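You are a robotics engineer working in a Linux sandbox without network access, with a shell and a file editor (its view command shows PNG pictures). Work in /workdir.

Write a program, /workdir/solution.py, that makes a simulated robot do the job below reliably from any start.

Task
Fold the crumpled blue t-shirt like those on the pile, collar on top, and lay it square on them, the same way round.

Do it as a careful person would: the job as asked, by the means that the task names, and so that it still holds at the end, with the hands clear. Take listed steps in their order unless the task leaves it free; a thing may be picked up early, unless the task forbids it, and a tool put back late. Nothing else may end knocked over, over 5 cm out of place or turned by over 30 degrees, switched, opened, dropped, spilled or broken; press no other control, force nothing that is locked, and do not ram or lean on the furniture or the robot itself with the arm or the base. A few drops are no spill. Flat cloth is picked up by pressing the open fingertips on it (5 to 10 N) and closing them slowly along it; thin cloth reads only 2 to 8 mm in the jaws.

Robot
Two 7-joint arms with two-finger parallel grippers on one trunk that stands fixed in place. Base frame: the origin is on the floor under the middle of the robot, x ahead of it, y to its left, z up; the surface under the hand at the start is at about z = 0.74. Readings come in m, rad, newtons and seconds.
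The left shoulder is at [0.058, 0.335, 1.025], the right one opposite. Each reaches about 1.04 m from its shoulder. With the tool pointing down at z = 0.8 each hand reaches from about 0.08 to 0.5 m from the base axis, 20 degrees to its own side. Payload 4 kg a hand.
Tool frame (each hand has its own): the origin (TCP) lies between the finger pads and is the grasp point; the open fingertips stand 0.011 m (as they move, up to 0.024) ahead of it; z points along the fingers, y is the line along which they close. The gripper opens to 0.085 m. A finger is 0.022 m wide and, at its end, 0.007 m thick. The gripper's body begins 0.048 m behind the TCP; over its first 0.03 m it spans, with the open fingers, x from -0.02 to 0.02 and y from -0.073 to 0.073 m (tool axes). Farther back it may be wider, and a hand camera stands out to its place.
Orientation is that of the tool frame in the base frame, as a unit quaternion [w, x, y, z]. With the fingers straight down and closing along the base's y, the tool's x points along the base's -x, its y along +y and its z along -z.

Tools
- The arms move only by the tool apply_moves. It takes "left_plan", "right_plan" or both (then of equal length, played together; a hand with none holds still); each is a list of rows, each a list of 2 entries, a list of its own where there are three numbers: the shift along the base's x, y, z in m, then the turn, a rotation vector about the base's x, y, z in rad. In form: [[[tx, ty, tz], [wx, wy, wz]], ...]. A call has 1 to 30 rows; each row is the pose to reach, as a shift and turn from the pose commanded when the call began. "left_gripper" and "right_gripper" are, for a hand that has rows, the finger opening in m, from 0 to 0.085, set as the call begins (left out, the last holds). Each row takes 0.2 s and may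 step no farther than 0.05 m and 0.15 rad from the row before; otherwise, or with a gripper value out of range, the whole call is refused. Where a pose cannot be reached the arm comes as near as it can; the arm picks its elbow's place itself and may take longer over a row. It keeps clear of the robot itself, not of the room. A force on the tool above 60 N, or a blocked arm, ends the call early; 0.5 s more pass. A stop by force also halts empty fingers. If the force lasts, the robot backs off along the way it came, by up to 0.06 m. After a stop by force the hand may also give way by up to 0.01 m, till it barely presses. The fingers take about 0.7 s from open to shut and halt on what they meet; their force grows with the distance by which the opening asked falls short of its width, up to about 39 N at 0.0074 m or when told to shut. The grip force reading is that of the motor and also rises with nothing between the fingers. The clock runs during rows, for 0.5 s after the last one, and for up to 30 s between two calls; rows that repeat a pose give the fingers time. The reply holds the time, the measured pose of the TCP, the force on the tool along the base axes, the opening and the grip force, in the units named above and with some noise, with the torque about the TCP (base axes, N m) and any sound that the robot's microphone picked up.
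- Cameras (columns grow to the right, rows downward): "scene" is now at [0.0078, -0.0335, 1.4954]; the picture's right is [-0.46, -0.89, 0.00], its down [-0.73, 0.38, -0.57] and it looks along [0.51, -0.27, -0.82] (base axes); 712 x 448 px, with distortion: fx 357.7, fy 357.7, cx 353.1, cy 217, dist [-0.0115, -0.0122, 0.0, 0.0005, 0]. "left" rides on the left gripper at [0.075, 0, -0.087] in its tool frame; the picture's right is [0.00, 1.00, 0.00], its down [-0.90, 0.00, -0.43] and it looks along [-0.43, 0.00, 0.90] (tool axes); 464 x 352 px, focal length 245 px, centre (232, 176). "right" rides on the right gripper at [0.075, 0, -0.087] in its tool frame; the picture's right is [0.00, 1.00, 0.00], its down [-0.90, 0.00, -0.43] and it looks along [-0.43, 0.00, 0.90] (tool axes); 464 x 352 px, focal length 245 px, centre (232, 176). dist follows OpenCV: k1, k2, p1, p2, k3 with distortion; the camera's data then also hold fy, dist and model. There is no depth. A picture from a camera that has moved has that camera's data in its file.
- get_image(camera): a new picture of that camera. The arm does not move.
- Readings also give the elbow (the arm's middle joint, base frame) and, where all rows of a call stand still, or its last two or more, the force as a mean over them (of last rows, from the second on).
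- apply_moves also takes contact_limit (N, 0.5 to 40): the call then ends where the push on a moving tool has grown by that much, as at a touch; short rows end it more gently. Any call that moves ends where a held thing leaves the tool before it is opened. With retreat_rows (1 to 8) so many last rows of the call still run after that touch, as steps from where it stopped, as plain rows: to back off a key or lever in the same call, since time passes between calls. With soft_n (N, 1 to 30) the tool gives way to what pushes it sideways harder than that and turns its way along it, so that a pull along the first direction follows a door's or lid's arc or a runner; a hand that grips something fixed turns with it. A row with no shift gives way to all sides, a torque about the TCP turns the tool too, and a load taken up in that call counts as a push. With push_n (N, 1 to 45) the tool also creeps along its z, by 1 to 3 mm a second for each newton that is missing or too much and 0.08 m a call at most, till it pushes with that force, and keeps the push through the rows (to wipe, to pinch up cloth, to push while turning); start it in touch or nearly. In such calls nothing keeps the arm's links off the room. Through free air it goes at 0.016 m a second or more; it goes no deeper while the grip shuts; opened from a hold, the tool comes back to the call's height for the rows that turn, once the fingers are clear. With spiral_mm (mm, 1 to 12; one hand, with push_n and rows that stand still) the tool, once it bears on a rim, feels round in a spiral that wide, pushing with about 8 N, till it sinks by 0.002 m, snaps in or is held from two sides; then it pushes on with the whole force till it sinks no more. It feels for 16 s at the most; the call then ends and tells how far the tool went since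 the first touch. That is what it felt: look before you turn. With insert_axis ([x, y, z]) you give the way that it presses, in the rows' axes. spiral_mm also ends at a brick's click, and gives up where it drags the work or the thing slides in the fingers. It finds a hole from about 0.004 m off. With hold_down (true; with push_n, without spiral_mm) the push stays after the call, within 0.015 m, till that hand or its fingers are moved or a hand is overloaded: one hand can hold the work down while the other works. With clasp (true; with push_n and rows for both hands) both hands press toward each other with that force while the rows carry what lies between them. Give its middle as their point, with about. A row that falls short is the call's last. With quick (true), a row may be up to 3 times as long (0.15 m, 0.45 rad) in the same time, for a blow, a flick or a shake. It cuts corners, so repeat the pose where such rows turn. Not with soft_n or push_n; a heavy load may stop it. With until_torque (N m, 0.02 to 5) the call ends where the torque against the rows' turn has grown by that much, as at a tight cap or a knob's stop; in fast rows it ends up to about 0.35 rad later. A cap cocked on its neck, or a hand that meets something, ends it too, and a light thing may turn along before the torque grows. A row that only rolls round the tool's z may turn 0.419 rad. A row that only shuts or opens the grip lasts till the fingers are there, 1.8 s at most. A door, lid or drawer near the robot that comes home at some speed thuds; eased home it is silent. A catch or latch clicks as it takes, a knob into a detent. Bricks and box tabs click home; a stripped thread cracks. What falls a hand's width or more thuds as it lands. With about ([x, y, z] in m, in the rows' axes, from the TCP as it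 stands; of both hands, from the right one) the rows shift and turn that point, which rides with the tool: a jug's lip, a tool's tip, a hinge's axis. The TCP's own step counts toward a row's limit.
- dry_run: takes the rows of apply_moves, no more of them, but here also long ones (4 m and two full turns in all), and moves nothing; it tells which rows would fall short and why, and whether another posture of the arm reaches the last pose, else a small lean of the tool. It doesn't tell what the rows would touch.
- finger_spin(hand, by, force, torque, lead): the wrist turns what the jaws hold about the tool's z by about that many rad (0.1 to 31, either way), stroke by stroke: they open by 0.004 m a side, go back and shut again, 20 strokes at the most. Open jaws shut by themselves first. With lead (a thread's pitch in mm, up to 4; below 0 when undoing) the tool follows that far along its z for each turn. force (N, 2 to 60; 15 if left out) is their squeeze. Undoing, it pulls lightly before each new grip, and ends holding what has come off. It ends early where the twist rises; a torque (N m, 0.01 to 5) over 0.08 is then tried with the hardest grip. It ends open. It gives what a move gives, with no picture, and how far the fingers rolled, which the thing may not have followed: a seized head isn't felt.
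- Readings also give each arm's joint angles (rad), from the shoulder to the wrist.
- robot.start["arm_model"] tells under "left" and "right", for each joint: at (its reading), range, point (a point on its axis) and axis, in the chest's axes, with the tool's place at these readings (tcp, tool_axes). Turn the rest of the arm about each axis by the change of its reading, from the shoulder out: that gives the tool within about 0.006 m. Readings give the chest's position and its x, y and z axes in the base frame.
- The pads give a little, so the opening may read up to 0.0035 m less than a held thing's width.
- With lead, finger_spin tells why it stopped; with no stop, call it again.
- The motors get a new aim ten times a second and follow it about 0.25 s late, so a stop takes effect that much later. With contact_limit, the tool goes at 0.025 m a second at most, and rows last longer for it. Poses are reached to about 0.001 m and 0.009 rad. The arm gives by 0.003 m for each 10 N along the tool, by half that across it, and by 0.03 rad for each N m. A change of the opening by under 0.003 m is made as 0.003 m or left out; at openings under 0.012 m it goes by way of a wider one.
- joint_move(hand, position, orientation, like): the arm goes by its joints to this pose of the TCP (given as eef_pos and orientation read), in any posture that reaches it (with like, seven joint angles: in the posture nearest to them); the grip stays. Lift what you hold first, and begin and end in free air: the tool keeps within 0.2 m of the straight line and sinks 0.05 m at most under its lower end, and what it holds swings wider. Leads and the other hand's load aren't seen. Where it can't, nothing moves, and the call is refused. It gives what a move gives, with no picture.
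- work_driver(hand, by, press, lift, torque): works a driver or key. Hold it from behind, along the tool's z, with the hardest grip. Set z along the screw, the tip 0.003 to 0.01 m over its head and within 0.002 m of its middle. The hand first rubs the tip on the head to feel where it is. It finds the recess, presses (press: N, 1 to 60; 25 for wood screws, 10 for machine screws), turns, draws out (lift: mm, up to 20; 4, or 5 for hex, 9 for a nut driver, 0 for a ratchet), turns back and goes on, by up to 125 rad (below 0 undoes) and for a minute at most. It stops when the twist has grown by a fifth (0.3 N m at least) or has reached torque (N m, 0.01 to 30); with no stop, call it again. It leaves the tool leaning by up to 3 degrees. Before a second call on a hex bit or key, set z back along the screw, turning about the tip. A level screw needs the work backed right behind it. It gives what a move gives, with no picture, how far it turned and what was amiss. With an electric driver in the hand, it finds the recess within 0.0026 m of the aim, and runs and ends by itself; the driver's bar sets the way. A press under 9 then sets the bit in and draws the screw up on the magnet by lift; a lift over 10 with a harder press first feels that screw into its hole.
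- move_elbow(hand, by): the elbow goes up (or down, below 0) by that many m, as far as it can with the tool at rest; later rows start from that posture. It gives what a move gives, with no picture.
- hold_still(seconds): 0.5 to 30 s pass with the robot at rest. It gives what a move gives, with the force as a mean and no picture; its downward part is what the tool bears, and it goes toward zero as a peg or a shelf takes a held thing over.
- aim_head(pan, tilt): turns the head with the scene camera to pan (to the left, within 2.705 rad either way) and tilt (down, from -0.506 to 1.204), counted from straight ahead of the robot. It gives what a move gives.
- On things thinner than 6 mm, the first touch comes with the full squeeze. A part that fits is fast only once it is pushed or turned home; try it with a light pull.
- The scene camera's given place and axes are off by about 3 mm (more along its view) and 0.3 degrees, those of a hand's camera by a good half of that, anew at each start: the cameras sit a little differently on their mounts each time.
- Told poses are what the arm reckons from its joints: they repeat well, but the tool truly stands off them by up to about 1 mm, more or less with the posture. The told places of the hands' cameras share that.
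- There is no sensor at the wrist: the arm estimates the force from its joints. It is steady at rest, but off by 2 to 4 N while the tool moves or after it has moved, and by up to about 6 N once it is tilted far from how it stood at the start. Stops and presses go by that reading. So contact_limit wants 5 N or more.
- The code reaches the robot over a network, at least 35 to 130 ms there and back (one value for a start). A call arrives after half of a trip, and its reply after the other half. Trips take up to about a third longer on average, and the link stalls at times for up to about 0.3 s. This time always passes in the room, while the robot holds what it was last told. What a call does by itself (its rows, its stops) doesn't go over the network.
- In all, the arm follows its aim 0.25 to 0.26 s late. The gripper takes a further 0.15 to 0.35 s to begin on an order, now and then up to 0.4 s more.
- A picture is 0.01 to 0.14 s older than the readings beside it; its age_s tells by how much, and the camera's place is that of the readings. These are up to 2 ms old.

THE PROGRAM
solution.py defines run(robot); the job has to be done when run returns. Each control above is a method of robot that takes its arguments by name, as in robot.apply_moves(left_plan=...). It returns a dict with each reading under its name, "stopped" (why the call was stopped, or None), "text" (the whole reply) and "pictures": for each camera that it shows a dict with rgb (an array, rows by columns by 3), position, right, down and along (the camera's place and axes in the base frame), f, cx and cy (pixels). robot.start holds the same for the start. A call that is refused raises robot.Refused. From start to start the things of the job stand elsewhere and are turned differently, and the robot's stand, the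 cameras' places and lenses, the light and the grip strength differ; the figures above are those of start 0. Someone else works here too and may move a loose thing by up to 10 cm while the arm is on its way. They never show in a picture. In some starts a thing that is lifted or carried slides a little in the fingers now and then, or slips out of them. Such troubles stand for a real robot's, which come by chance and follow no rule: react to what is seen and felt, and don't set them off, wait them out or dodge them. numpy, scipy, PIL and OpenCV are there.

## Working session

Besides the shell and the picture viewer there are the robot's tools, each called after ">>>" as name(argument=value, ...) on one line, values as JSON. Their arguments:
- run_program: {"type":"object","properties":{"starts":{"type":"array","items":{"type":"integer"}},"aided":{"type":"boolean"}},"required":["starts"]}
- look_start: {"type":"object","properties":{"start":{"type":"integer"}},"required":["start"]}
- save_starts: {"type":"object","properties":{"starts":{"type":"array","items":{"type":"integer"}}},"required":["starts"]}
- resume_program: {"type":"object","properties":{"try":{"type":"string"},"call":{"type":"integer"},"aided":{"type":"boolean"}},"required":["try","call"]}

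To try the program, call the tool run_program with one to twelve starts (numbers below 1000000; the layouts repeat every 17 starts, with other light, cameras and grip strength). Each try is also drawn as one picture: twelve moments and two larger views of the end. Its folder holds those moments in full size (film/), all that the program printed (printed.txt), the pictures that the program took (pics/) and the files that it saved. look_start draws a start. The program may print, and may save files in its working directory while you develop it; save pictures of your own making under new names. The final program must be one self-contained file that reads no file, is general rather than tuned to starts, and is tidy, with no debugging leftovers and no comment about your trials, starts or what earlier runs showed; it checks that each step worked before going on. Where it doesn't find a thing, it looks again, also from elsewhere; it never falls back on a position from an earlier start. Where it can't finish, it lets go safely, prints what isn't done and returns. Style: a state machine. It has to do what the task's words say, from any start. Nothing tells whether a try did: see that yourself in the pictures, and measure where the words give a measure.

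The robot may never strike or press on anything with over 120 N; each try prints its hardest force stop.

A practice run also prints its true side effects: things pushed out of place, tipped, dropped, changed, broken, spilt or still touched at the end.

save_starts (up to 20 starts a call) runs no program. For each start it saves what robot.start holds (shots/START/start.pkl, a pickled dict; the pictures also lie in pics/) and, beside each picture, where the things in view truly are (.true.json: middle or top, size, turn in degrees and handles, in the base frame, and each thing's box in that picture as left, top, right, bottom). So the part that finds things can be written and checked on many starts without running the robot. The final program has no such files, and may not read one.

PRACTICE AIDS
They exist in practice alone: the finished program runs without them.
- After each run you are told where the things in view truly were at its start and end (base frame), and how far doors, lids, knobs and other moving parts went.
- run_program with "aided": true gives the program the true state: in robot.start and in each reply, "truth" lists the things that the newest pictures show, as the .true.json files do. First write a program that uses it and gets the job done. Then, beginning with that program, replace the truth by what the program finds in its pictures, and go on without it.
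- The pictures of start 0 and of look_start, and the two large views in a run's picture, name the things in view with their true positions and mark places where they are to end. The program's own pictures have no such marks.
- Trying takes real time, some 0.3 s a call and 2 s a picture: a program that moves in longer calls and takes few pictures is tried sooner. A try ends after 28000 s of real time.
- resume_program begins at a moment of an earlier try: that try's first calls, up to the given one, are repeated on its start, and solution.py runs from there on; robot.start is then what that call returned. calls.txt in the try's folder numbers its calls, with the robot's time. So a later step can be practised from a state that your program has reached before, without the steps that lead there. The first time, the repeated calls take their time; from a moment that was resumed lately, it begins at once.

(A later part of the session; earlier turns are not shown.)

View /tmp/s.png

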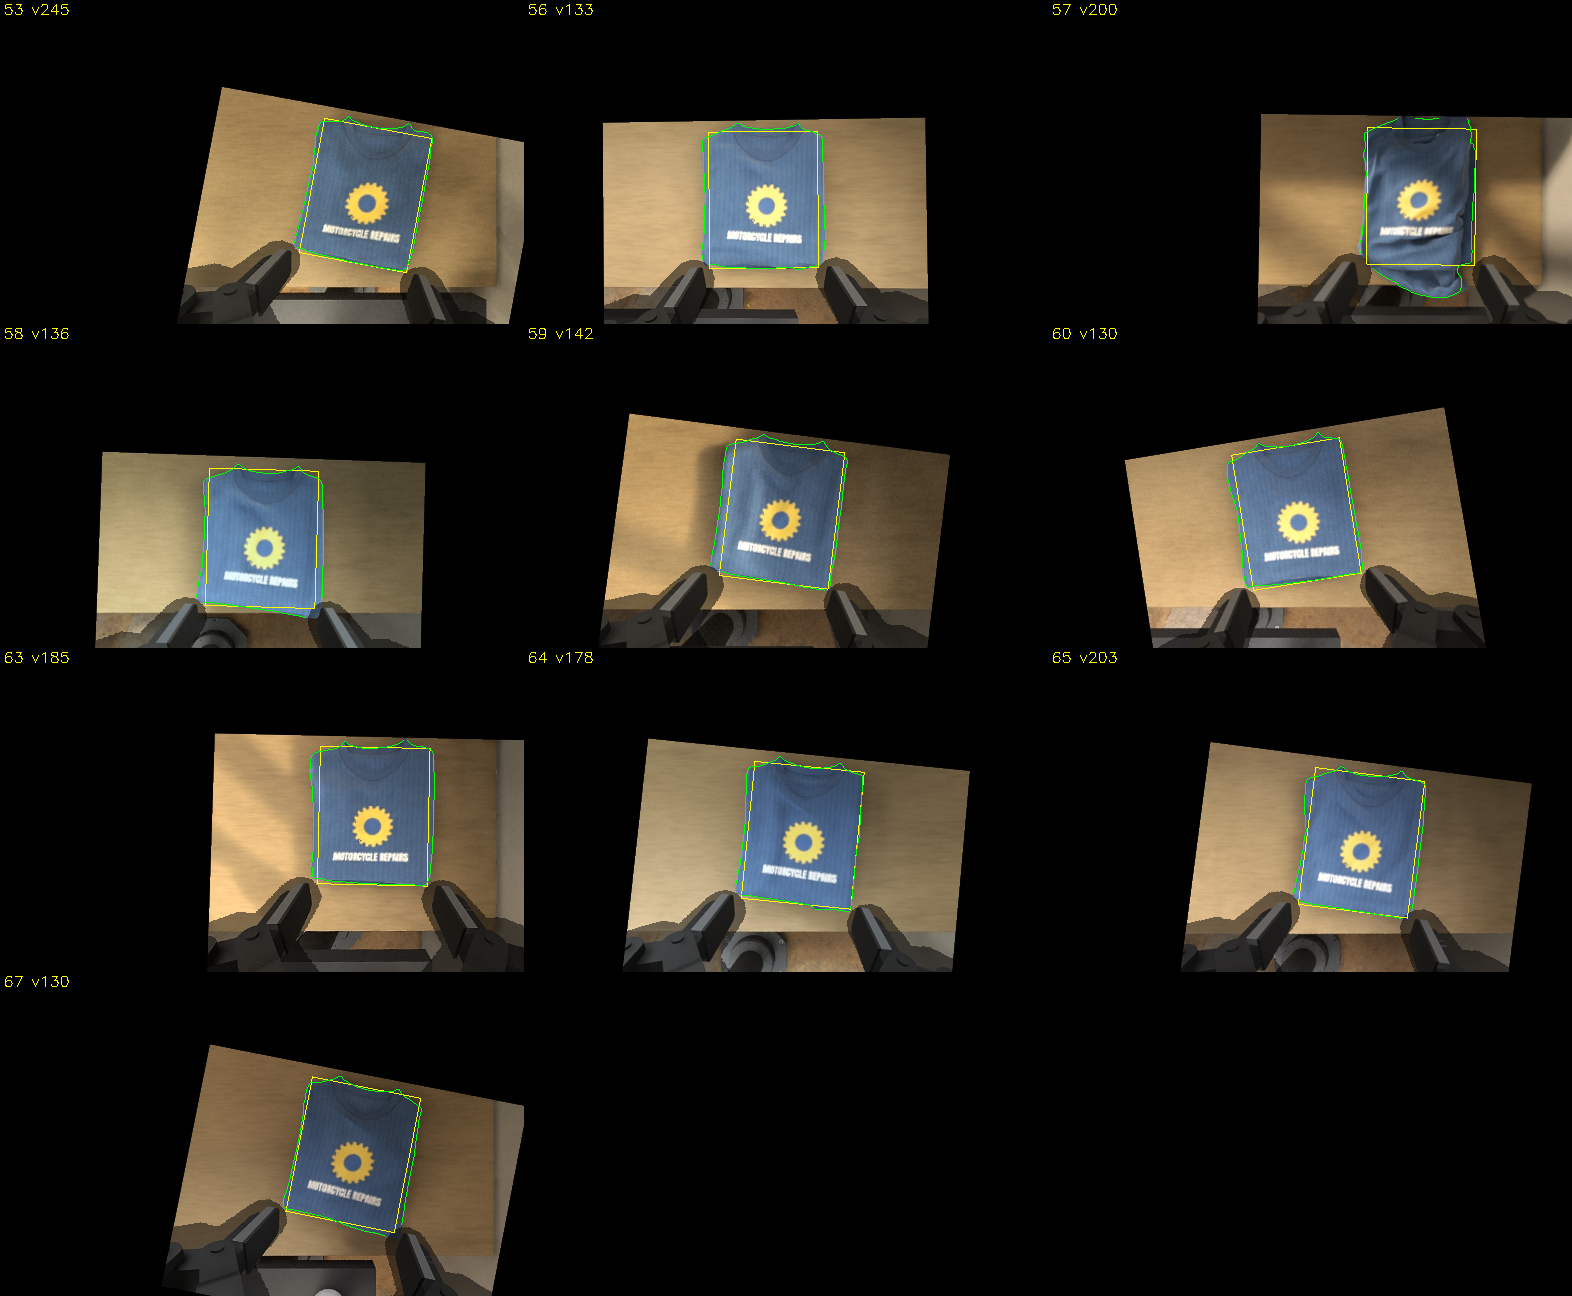

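```bash
cd /workdir && wc -l src/*.py && cat src/7_stack.py
```

```text
   75 src/1_head.py
  243 src/2_see.py
  283 src/3_move.py
  151 src/4_bench.py
  269 src/5_unfold.py
   92 src/6_fold.py
  202 src/7_stack.py
 1315 total
    # ------------------------------------------------------------ states: stacking

    def shortfall(self):
        """How far to the left the pile must come for both hands to reach past it, clear of the wall."""
        pile = self.bench.pile
        ends = pile.out([[OVERSHOOT, ahead * (pile.size[1] / 2 - BITE)] for ahead in (-1, 1)])
        x, y = ends[0] - self.arms.shoulder["left"][:2]
        return max(-y - np.sqrt((REACH - 0.05) ** 2 - x ** 2), self.bench.right + 0.09 - ends[:, 1].min())

    def pile_shift(self):
        """As much of that as leaves the halved shirt room beside the pile."""
        room = self.bench.left - self.bench.pile.corners()[:, 1].max() - (LENGTH - WAIST) - 0.025
        shift = min(self.shortfall(), room)
        return shift if shift > 0.02 else 0.0

    def fetch_pile(self):
        self.slide_pile(self.bench.pile.origin + [0, self.pile_shift()])
        return self.take_crease

    def slide_pile(self, goal):
        """Push the pile sideways by its lowest shirt, with the open fingers."""
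        arms, bench = self.arms, self.bench
        for _ in range(4):
            pile = bench.pile
            side = np.sign(goal[1] - pile.origin[1])
            if abs(goal[1] - pile.origin[1]) < 0.018:
                return
            angle, lean = (pile.angle, rad(24)) if side > 0 else (bench.home.angle, rad(12))
            outward = side * pile.right
            first, last = (arms.standing("right", arms.at(
                "right", middle + (pile.size[0] / 2 + 0.025) * outward, 0.002 + OPEN_TIP_AHEAD - TIP_AHEAD,
                turn + np.pi / 2, turn - np.pi / 2, lean), WIDE) for middle, turn in ((pile.origin, pile.angle), (goal, angle)))
            clear = shifted(first, 0.017 * outward)
            arms.move({"right": [shifted(first, [0, 0.1], 0.17), shifted(clear, up=0.09)]}, BRISK, WIDE)
            with suppress(Setback):
                arms.move({"right": [clear, first, last]}, 0.1)
            snap('scene')  #dbg
            reached = arms.tips("right")[:2]
            bench.move_pile(Frame(bench.badge.origin + reached - first[:2], bench.badge.angle))
            clear = np.r_[reached + 0.025 * outward, last[HEIGHT:]]
            arms.move({"right": [clear, shifted(clear, up=0.1), shifted(clear, [0, 0.05], 0.15)]}, opening=WIDE)
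            arms.park()
            bench.follow_pile(bench.picture())
        raise Setback("the pile does not slide")

    def over_pile(self, way, span, yaws):
        """Both hands' paths with the held crease along the pile, by how far right of its middle and how high over it."""
        arms, pile, paths = self.arms, self.bench.pile, {hand: [] for hand in HANDS}
        near = BITE + 0.007 - pile.size[1] / 2
        for aside, height in way:
            for hand, ahead in zip(HANDS, (near, near + span)):
                place = arms.within_reach(hand, pile.out([aside, ahead]))
                if hand == "left":
                    bearing, lean = pile.angle - rad(85), rad(35)
                else:
                    lean = rad(np.interp(aside, [0, 0.2], [0, 30]))
                    bearing = arms.outward(hand, place) - lean
                paths[hand].append(arms.at(hand, place, self.bench.pile_height + height, yaws[hand], bearing, lean))
        return paths

    def stack(self):
        """Hang the shirt from its crease, draw its lower side onto the pile and lay the rest back over it.

        The upper side, which hangs from the same crease, ends up beneath too.
        """
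        arms, pile = self.arms, self.bench.pile
        (first, span), poses = self.held_line(), dict(arms.pose)
        turn = pile.angle - self.fold.angle
        yaws = {hand: pose[YAW] + turn for hand, pose in poses.items()}
        ready = self.over_pile([(V['land'] - 0.02, V['top'])], span, yaws)
        last = (ready["left"][0] + ready["right"][0]) / 2
        paths = {hand: [shifted(pose, up=0.04)] for hand, pose in poses.items()}
        for share, height in (0, 0.3), (0, 0.45), *((share, last[HEIGHT]) for share in (0.2, 0.4, 0.6, 0.8)):
            line = Frame((1 - share) * (first.origin - [0.12, 0]) + share * last[:2], first.angle + share * turn)
            for hand, (end,) in ready.items():
                place = line.out([-SIDE[hand] * span / 2, 0])
                bearing = (1 - share) * arms.outward(hand, place) + share * end[BEARING]
                paths[hand].append(arms.at(hand, place, height, poses[hand][YAW] + share * turn, bearing, share * end[LEAN]))
        arms.move({hand: paths[hand][:3] for hand in HANDS}, 0.3)
        snap('scene')  #dbg
        arms.move({hand: paths[hand][3:] + ready[hand] for hand in HANDS}, steady=True)
        self.bench.follow_pile(self.bench.picture())
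        short = np.clip(self.shortfall(), 0, 0.07)
        height = 0.25 + 0.5 * short
        arms.move(self.over_pile([(V['land'], 0.36), (V['land'] + 0.1, height + 0.01), (OVERSHOOT - short, height)], span, yaws))
        snap('scene')  #dbg
        back = self.over_pile([(0.175, 0.235), (0.09, 0.22), (-0.02, 0.135), (-0.087, 0.065), (-pile.size[0] / 2, 0.024)],
                              span, yaws)
        # The upright hand stops short: it strokes its end of the crease outward as it leaves.
        back["right"][-1] = shifted(back["right"][-1], 0.013 * pile.right)
        arms.move(back)
        snap('scene', *HANDS); log('TRIAL', 0, pile)  #dbg
        self.stacked = True
        self.let_go(HANDS, -0.04 * pile.right, 0.035)
        return self.check_stack

    def check_stack(self):
        arms, bench, pile = self.arms, self.bench, self.bench.pile
        arms.park()
        picture = bench.from_above("right", pile)
        arms.park()
        self.lays += 1
        badge = nearest_print(bench.flat(*picture, bench.pile_height + PACKET_HEIGHT), bench.badge)
        view = bench.flat(*picture, bench.pile_height + 0.7 * PACKET_HEIGHT).keep_largest()
        outline = pile.into(np.vstack([view.edge(), pile.corners()]))
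        excess = np.r_[-outline.min(0), outline.max(0) - [0, COLLAR_RISE]] - np.tile(pile.size / 2, 2)
        show('stacked', view, [pile]); snap('scene'); log('SQUARE', badge and bench.badge.into(badge.origin), badge and np.degrees(badge.angle - pile.angle), 'excess', excess)  #dbg
        if badge is None:
            self.flaw = "the shirt does not lie face up on the pile"
        elif np.abs(bench.badge.into(badge.origin) - [0, 0.012]).max() > 0.023 or abs(badge.angle - pile.angle) > rad(6):
            self.flaw = "the shirt does not lie square on the pile"
        elif excess.max() > 0.021:
            self.flaw = "the shirt sticks out from the pile"
        else:
            self.flaw = None
        if self.flaw and self.lays < 4:
            print(f"check_stack: {self.flaw}")
            log('SETBACK', self.flaw); setback()  #dbg
            return self.unstack
        bench.badge, bench.pile_height = badge or bench.badge, bench.pile_height + PACKET_HEIGHT
        return self.return_pile

    def return_pile(self):
        self.slide_pile(self.bench.home.origin)
        return None if self.stacked else self.pick_up

    # ------------------------------------------------------------ states: after a setback

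    def unstack(self):
        """Take the shirt off the pile again."""
        place = self.bench.pile.origin
        self.stacked, self.flaw = False, NOT_ON_PILE
        self.pinch({"right": (place, self.arms.outward("right", place))}, None, self.bench.pile_height + 0.018)
        return self.put_down

    def put_down(self):
        """Lower what one hand holds onto the table's free part."""
        arms, (hand,) = self.arms, self.arms.holding
        place = np.array([self.bench.near + 0.22, min(np.mean(self.bench.free_span()), 0.25)])
        if arms.tips(hand)[2] < 0.2:
            arms.rise([hand], 0.1)
        arms.move({hand: [arms.at(hand, spot, height, lean=rad(30)) for spot, height in
                          (((arms.tips(hand)[:2] + place) / 2, 0.45), (place, 0.5), (place, 0.1))]}, 0.3)
        self.clear_hands(HANDS)
        return self.return_pile

    def recover(self):
        """Go on with the cloth that a hand still holds, or else from where the shirt lies."""
        arms, bench = self.arms, self.bench
        if self.stacked or not arms.holding:
            self.clear_hands(HANDS)
            return self.check_stack if self.stacked else self.return_pile if bench.pile else self.survey
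        self.keep_one_hand()
        return self.put_down if abs(bench.pile.origin[1] - bench.home.origin[1]) > 0.02 else self.raise_shirt

    def keep_one_hand(self):
        self.holder, self.regrasps = max(self.arms.holding, key=lambda hand: self.arms.joints(hand)[0][5, 2]), 0
        self.clear_hands([OTHER[self.holder]])

    def clear_hands(self, hands):
        arms = self.arms
        arms.grip(hands, 0.06)
        low = [hand for hand in hands if arms.tips(hand)[2] < 0.15]
        if low:
            arms.rise(low, 0.1)
        arms.park(hands)

    def give_up(self):
        """Put down what is held, clear the hands and put the pile back."""
        with suppress(Setback, self.arms.robot.Refused):
            if self.arms.holding:
                self.keep_one_hand()
                self.put_down()
        with suppress(Setback, self.arms.robot.Refused):
            self.clear_hands(HANDS)
            if self.bench.pile:
                self.return_pile()


def run(robot):
    job = Job(robot)
    state, retry, setbacks = job.survey, False, 0
    state = resume(job, state)  #dbg
    for _ in range(120):
        checkpoint(job, state)  #dbg
        try:
            if retry:
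                job.clear_hands(HANDS)
            state, retry = state(), False
        except (Setback, robot.Refused) as reason:
            print(f"{state.__name__}: {reason}")
            log('SETBACK', reason); snap('scene'); setback()  #dbg
            retry = state == job.return_pile or isinstance(reason, LookAgain) and state != job.unstack
            state, setbacks = state if retry else job.recover, setbacks + 1
        if state is None or setbacks > 15:
            break
    if state is not None:
        job.give_up()
    if job.flaw:
        print(f"Not done: {job.flaw}.")
    if job.bench.pile and np.linalg.norm(job.bench.pile.origin - job.bench.home.origin) > 0.04:
        print("Not done: the pile is not back in its place.")
```

```bash
cd /workdir && cat src/1_head.py src/2_*.py
```

```text
"""Fold the crumpled t-shirt like those on the pile and lay it square on them."""
from contextlib import suppress

import cv2
import numpy as np
from scipy.interpolate import interp1d
from scipy.ndimage import binary_fill_holes, label, map_coordinates
from scipy.optimize import least_squares
from scipy.spatial.transform import Rotation, Slerp

HANDS = ("left", "right")
SIDE = {"left": 1, "right": -1}
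OTHER = {"left": "right", "right": "left"}
TABLE, TABLE_SIZE = 0.74, (0.70, 1.20)
rad = np.radians

# The flat shirt: (sideways from its middle line, up from its hem), in m.
HEM = np.array([0.235, 0.0])
ARMPIT = np.array([0.237, 0.405])
CUFF = np.array([0.290, 0.385])
TIP = np.array([0.367, 0.515])
SHOULDER = np.array([0.200, 0.625])
COLLAR = np.array([0.078, 0.686])
HALF_OUTLINE = np.array([HEM, ARMPIT, CUFF, TIP, SHOULDER, [0.095, 0.668], COLLAR, [0.03, 0.670]])
OUTLINE = np.vstack([HALF_OUTLINE, HALF_OUTLINE[::-1] * [-1, 1]])
LENGTH, COLLAR_RISE, BADGE, WAIST = COLLAR[1], 0.022, 0.46, 0.328
PACKET_HEIGHT = 0.024


def unit(v):
    return np.asarray(v, float) / max(np.linalg.norm(v), 1e-9)


def heading(v):
    return np.arctan2(v[1], v[0])


def direction(angle):
    return np.array([np.cos(angle), np.sin(angle)])


def wrap(angle, period=2 * np.pi):
    return (angle + period / 2) % period - period / 2


class Frame:
    """A place and a heading in a plane. Its own coordinates are (to the right, ahead)."""

    def __init__(self, origin, angle):
        self.origin, self.angle = np.array(origin, float), angle
        self.ahead = direction(angle)
        self.right = direction(angle - np.pi / 2)

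    def out(self, points):
        return self.origin + np.asarray(points) @ np.array([self.right, self.ahead])

    def into(self, points):
        return (np.asarray(points) - self.origin) @ np.array([self.right, self.ahead]).T


class Box(Frame):
    """A rectangle about its middle; size is (width, length)."""

    def __init__(self, origin, angle, size):
        super().__init__(origin, angle)
        self.size = np.array(size, float)

    def corners(self, margin=0.0):
        return self.out(np.array([[-1, -1], [1, -1], [1, 1], [-1, 1]]) * (self.size / 2 + margin))

    def beyond(self, points):
        """How far points lie outside the rectangle (below zero inside)."""
        return (np.abs(self.into(points)) - self.size / 2).max(axis=-1)


# ---------------------------------------------------------------- seeing

BLUE, BLUISH = 0.10, 0.0                # blueness within the cloth, and at its very edge


def project(camera, points):
    """Pixel columns and rows of points; far outside the picture for those that it cannot show."""
    d = np.asarray(points, float) - camera["position"]
    depth = np.maximum(d @ camera["along"], 1e-3)
    x, y = d @ camera["right"] / depth, d @ camera["down"] / depth
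    if camera.get("dist") is not None:
        k1, k2, p1, p2, k3 = camera["dist"]
        x, y = np.clip(x, -20, 20), np.clip(y, -20, 20)
        r2 = np.minimum(x * x + y * y, 2.5)
        gain = 1 + k1 * r2 + k2 * r2 ** 2 + k3 * r2 ** 3
        x, y = (x * gain + 2 * p1 * x * y + p2 * (r2 + 2 * x * x),
                y * gain + 2 * p2 * x * y + p1 * (r2 + 2 * y * y))
    return np.stack([camera["f"] * x + camera["cx"], camera.get("fy", camera["f"]) * y + camera["cy"]], -1)


def blueness(rgb):
    smooth = cv2.GaussianBlur(rgb.astype(np.float32), (0, 0), 0.7)
    red, blue = smooth[..., 0], smooth[..., 2]
    return (blue - red) / (blue + red + 10)


def draw_ball(mask, camera, centre, radius):
    sight = centre - camera["position"]
    if sight @ camera["along"] > max(1.5 * radius, 0.45 * np.linalg.norm(sight)):
        across = unit(np.cross(sight, camera["down"]))
        rim = direction(rad(np.arange(0, 360, 30))).T @ [across, unit(np.cross(sight, across))]
        draw_hull(mask, camera, centre + radius * rim)


def draw_hull(mask, camera, points):
    cv2.fillConvexPoly(mask, cv2.convexHull(np.round(project(camera, points)).astype(np.int32)), 1)


def disc(radius):
    return cv2.getStructuringElement(cv2.MORPH_ELLIPSE, (2 * radius + 1,) * 2)


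def grown(mask, radius):
    return cv2.dilate(mask.astype(np.uint8), disc(radius)) > 0


def blobs(mask, least=1):
    """Connected parts of a mask, the largest first."""
    count, labels, stats, _ = cv2.connectedComponentsWithStats(mask.astype(np.uint8))
    order = sorted(range(1, count), key=lambda i: -stats[i, cv2.CC_STAT_AREA])
    return [labels == i for i in order if stats[i, cv2.CC_STAT_AREA] >= least]


class View:
    """A picture laid out on a plane: where it shows cloth, where print, and where it tells nothing."""

    STEP = 0.0025

    def __init__(self, camera, hidden, low, high, place):
        self.low = np.array(low, float)
        a, b = np.meshgrid(*(np.arange(*span, self.STEP) for span in zip(low, high)), indexing="ij")
        pixels = project(camera, np.stack(np.broadcast_arrays(*place(a, b)), -1)).astype(np.float32)
        self.rgb = cv2.remap(camera["rgb"], pixels, None, cv2.INTER_LINEAR)
        self.known = cv2.remap((~hidden).astype(np.float32), pixels, None, cv2.INTER_LINEAR) > 0.99
        blue = cv2.medianBlur(cv2.remap(blueness(camera["rgb"]), pixels, None, cv2.INTER_LINEAR), 3)
        self.blue = grown((blue > BLUE) & self.known, 2) & (blue > BLUISH) & self.known
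        self.cloth = ~grown(~binary_fill_holes(grown(self.blue, 2)), 2)

    def keep_largest(self):
        parts = blobs(self.cloth, 200)
        self.cloth = parts[0] if parts else np.zeros_like(self.cloth)
        return self

    def leave_out(self, frame):
        """Forget all that lies ahead of a frame."""
        beyond = self.polygon(frame.out([[-2, 0], [2, 0], [2, 2], [-2, 2]]))
        self.known[beyond] = self.cloth[beyond] = False

    def points(self, mask):
        return np.argwhere(mask) * self.STEP + self.low

    def area(self, mask):
        return np.count_nonzero(mask) * self.STEP ** 2

    def polygon(self, corners):
        cells = (np.asarray(corners) - self.low)[:, ::-1] / self.STEP
        mask = np.zeros(self.cloth.shape, np.uint8)
        return cv2.fillPoly(mask, [np.round(cells * 8).astype(np.int32)], 1, shift=3) > 0

    def edge(self):
        """Points of the cloth's outline, without those where something hides it."""
        return self.points(self.cloth & grown(~self.cloth, 1) & ~grown(~self.known, 2))

    def differs(self, other):
        changed = (self.cloth != other.cloth) & (self.blue != other.blue) & self.known & other.known
        return self.area(~grown(~changed, 3)) > 0.001

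    def printed(self):
        """The bright print within the cloth."""
        plain = self.blue & self.cloth
        if not plain.any():
            return plain
        bright = self.rgb[..., 0] > 1.6 * np.median(self.rgb[plain][:, 0])
        return ~grown(~self.cloth, 4) & self.known & ~self.blue & bright

    def shows_print(self):
        log('print area', self.area(self.printed()) * 1e4)  #dbg
        return self.area(self.printed()) > 0.0002


def find_table(view):
    """Near, far, right and left edge of the table top: the strongest straight borders round the cloth."""
    light = np.log(cv2.GaussianBlur(view.rgb.astype(np.float32), (0, 0), 1.2) + 10)
    usable = ~grown(view.cloth | ~view.known, 5)
    steps = [np.minimum(np.abs(np.gradient(light, axis=i)).sum(2), 0.12) * usable for i in (0, 1)]
    depth, width = (round(size / view.STEP) for size in TABLE_SIZE)
    across, along = np.cumsum(steps[0], 1), np.cumsum(steps[1], 0)
    across, along = across[:, width:] - across[:, :-width], along[depth:] - along[:-depth]
    score = across[depth:] + across[:-depth] + along[:, width:] + along[:, :-width]
    total = cv2.integral(view.cloth.astype(np.uint8))[:-1, :-1]
    covered = total[depth:, width:] - total[:-depth, width:] - total[depth:, :-width] + total[:-depth, :-width]
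    score[covered < 0.9 * covered.max()] = 0
    near, right = view.low + view.STEP * np.array(np.unravel_index(score.argmax(), score.shape))
    return near, near + TABLE_SIZE[0], right, right + TABLE_SIZE[1]


def fit_box(edge, guess, tolerance=0.004):
    """The rectangle that most of an outline follows."""
    def misfit(p):
        return np.r_[Box(p[:2], p[2], p[3:]).beyond(edge), 0.05 * (p[3:] - guess.size)]

    p = np.r_[guess.origin, guess.angle, guess.size]
    for scale in (3 * tolerance, tolerance):
        p = least_squares(misfit, p, loss="cauchy", f_scale=scale, x_scale=[1, 1, 5, 1, 1]).x
    return Box(p[:2], p[2], p[3:])


def find_prints(view):
    """Frames of the whole prints in view: at the round yellow badge, headed from the lettering to the collar."""
    printed = view.printed()
    yellow = printed & (view.rgb[..., 1] > 1.25 * view.rgb[..., 2]) & (view.rgb[..., 0] > 1.4 * view.rgb[..., 2])
    found = []
    for part in blobs(yellow, 0.003 / view.STEP ** 2):
        badge = view.points(part)
        spread = np.sqrt(np.linalg.eigvalsh(np.cov(badge.T)))
        letters = view.points(printed & ~grown(part, 5)) - badge.mean(0)
        letters = letters[np.linalg.norm(letters, axis=1) < 5 * spread[1]]
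        if spread[0] > 0.7 * spread[1] and len(letters) > 0.1 * len(badge):
            across = np.linalg.eigh(np.cov(letters.T))[1][:, 0]
            found.append(Frame(badge.mean(0), heading(-across * np.sign(across @ letters.mean(0)))))
    return found


def outline_distance_map(step=0.002, low=(-0.8, -0.45), cells=800):
    """A function that gives how far points lie inside the flat shirt's outline."""
    inside = np.zeros((cells, cells), np.uint8)
    cv2.fillPoly(inside, [np.round((OUTLINE - low)[:, ::-1] / step).astype(np.int32)], 1)
    depth = step * (cv2.distanceTransform(inside, cv2.DIST_L2, 5) - cv2.distanceTransform(1 - inside, cv2.DIST_L2, 5))
    return lambda points: map_coordinates(depth, np.moveaxis((points - low) / step, -1, 0), order=1, mode="nearest")


depth_in_shirt = outline_distance_map()


class Shirt(Frame):
    """The shirt lying flat, about the middle of its hem."""

    def depth(self, points):
        return depth_in_shirt(self.into(points))

    def fitted(self, edge):
        """The same shirt, shifted and turned to follow most of an outline."""
        def moved(change):
            return Shirt(self.origin + change[:2], self.angle + change[2])

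        best = np.zeros(3)
        for scale in (0.015, 0.005):
            best = least_squares(lambda change: np.r_[moved(change).depth(edge), 0.05 * change], best,
                                 loss="cauchy", f_scale=scale, x_scale=0.02).x
        return moved(best)

    def agreement(self, edge):
        """The length of outline that follows the shirt's."""
        return View.STEP * np.count_nonzero(np.abs(self.depth(edge)) < 0.012)


def find_shirt(view, angles):
    """Lay the shirt's outline on the cloth, headed near one of these angles."""
    coarse, reach = 4, 48
    step, middle = coarse * view.STEP, np.array([0, LENGTH / 2])

    def shrunk(image):
        small = cv2.blur(image.astype(np.float32), (coarse + 1,) * 2)[::coarse, ::coarse]
        return np.pad(small, 2 * reach)

    cloth, signed = shrunk(view.cloth & view.known), shrunk((2.0 * view.cloth - 1) * view.known)
    cells = np.mgrid[-reach:reach + 1, -reach:reach + 1].reshape(2, -1).T * step
    best, most = None, -np.inf
    for angle in angles:
        shirt = Shirt(Frame([0, 0], angle).out(-middle), angle)
        depth = shirt.depth(cells).reshape(2 * reach + 1, -1)
        border = (depth / 0.015 * np.exp(-np.abs(depth) / 0.015)).astype(np.float32)
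        score = (cv2.matchTemplate(signed, border, cv2.TM_CCORR)
                 + 0.3 * cv2.matchTemplate(cloth, (depth > 0).astype(np.float32), cv2.TM_CCORR))
        if score.max() > most:
            at = view.low + step * (np.array(np.unravel_index(score.argmax(), score.shape)) - reach)
            best, most = Shirt(at + shirt.origin, angle), score.max()
    return best.fitted(view.edge())


def find_corner(view, expected, outward):
    """The cloth's outermost point near where a corner should be, or None."""
    points = view.points(view.cloth & view.known)
    points = points[np.linalg.norm(points - expected, axis=1) < 0.1]
    if len(points) < 20:
        return None
    out = points @ unit(outward)
    rim = points[out > out.max() - 0.004]
    return rim[np.argmin(np.linalg.norm(rim - expected, axis=1))]


def find_lowest(pictures, around):
    """The lowest point of hanging cloth that all the pictures (camera, hidden pixels) show, or None."""
    span = np.arange(-0.15, 0.15, 0.005)
    cells = np.stack(np.meshgrid(around[0] + span, around[1] + span, TABLE + 0.2 + span, indexing="ij"), -1)
    solid = np.ones(cells.shape[:3], bool)
    for camera, hidden in pictures:
        blue = ((blueness(camera["rgb"]) > BLUE) & ~hidden).astype(np.uint8)
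        solid[solid] = map_coordinates(blue, project(camera, cells[solid]).T[::-1], order=0) > 0
    parts, _ = label(solid)
    sizes = np.bincount(parts[solid], minlength=1)
    if sizes.max() < 40:
        return None
    body = cells[parts == sizes.argmax()]
    lowest = np.sort(body[:, 2])[3]
    return np.r_[body[body[:, 2] < lowest + 0.04, :2].mean(0), lowest - TABLE]


def nearest_to_lines(starts, ends):
    across = [np.eye(3) - np.outer(unit(b - a), unit(b - a)) for a, b in zip(starts, ends)]
    return np.linalg.solve(sum(across), sum(m @ a for m, a in zip(across, starts)))
```

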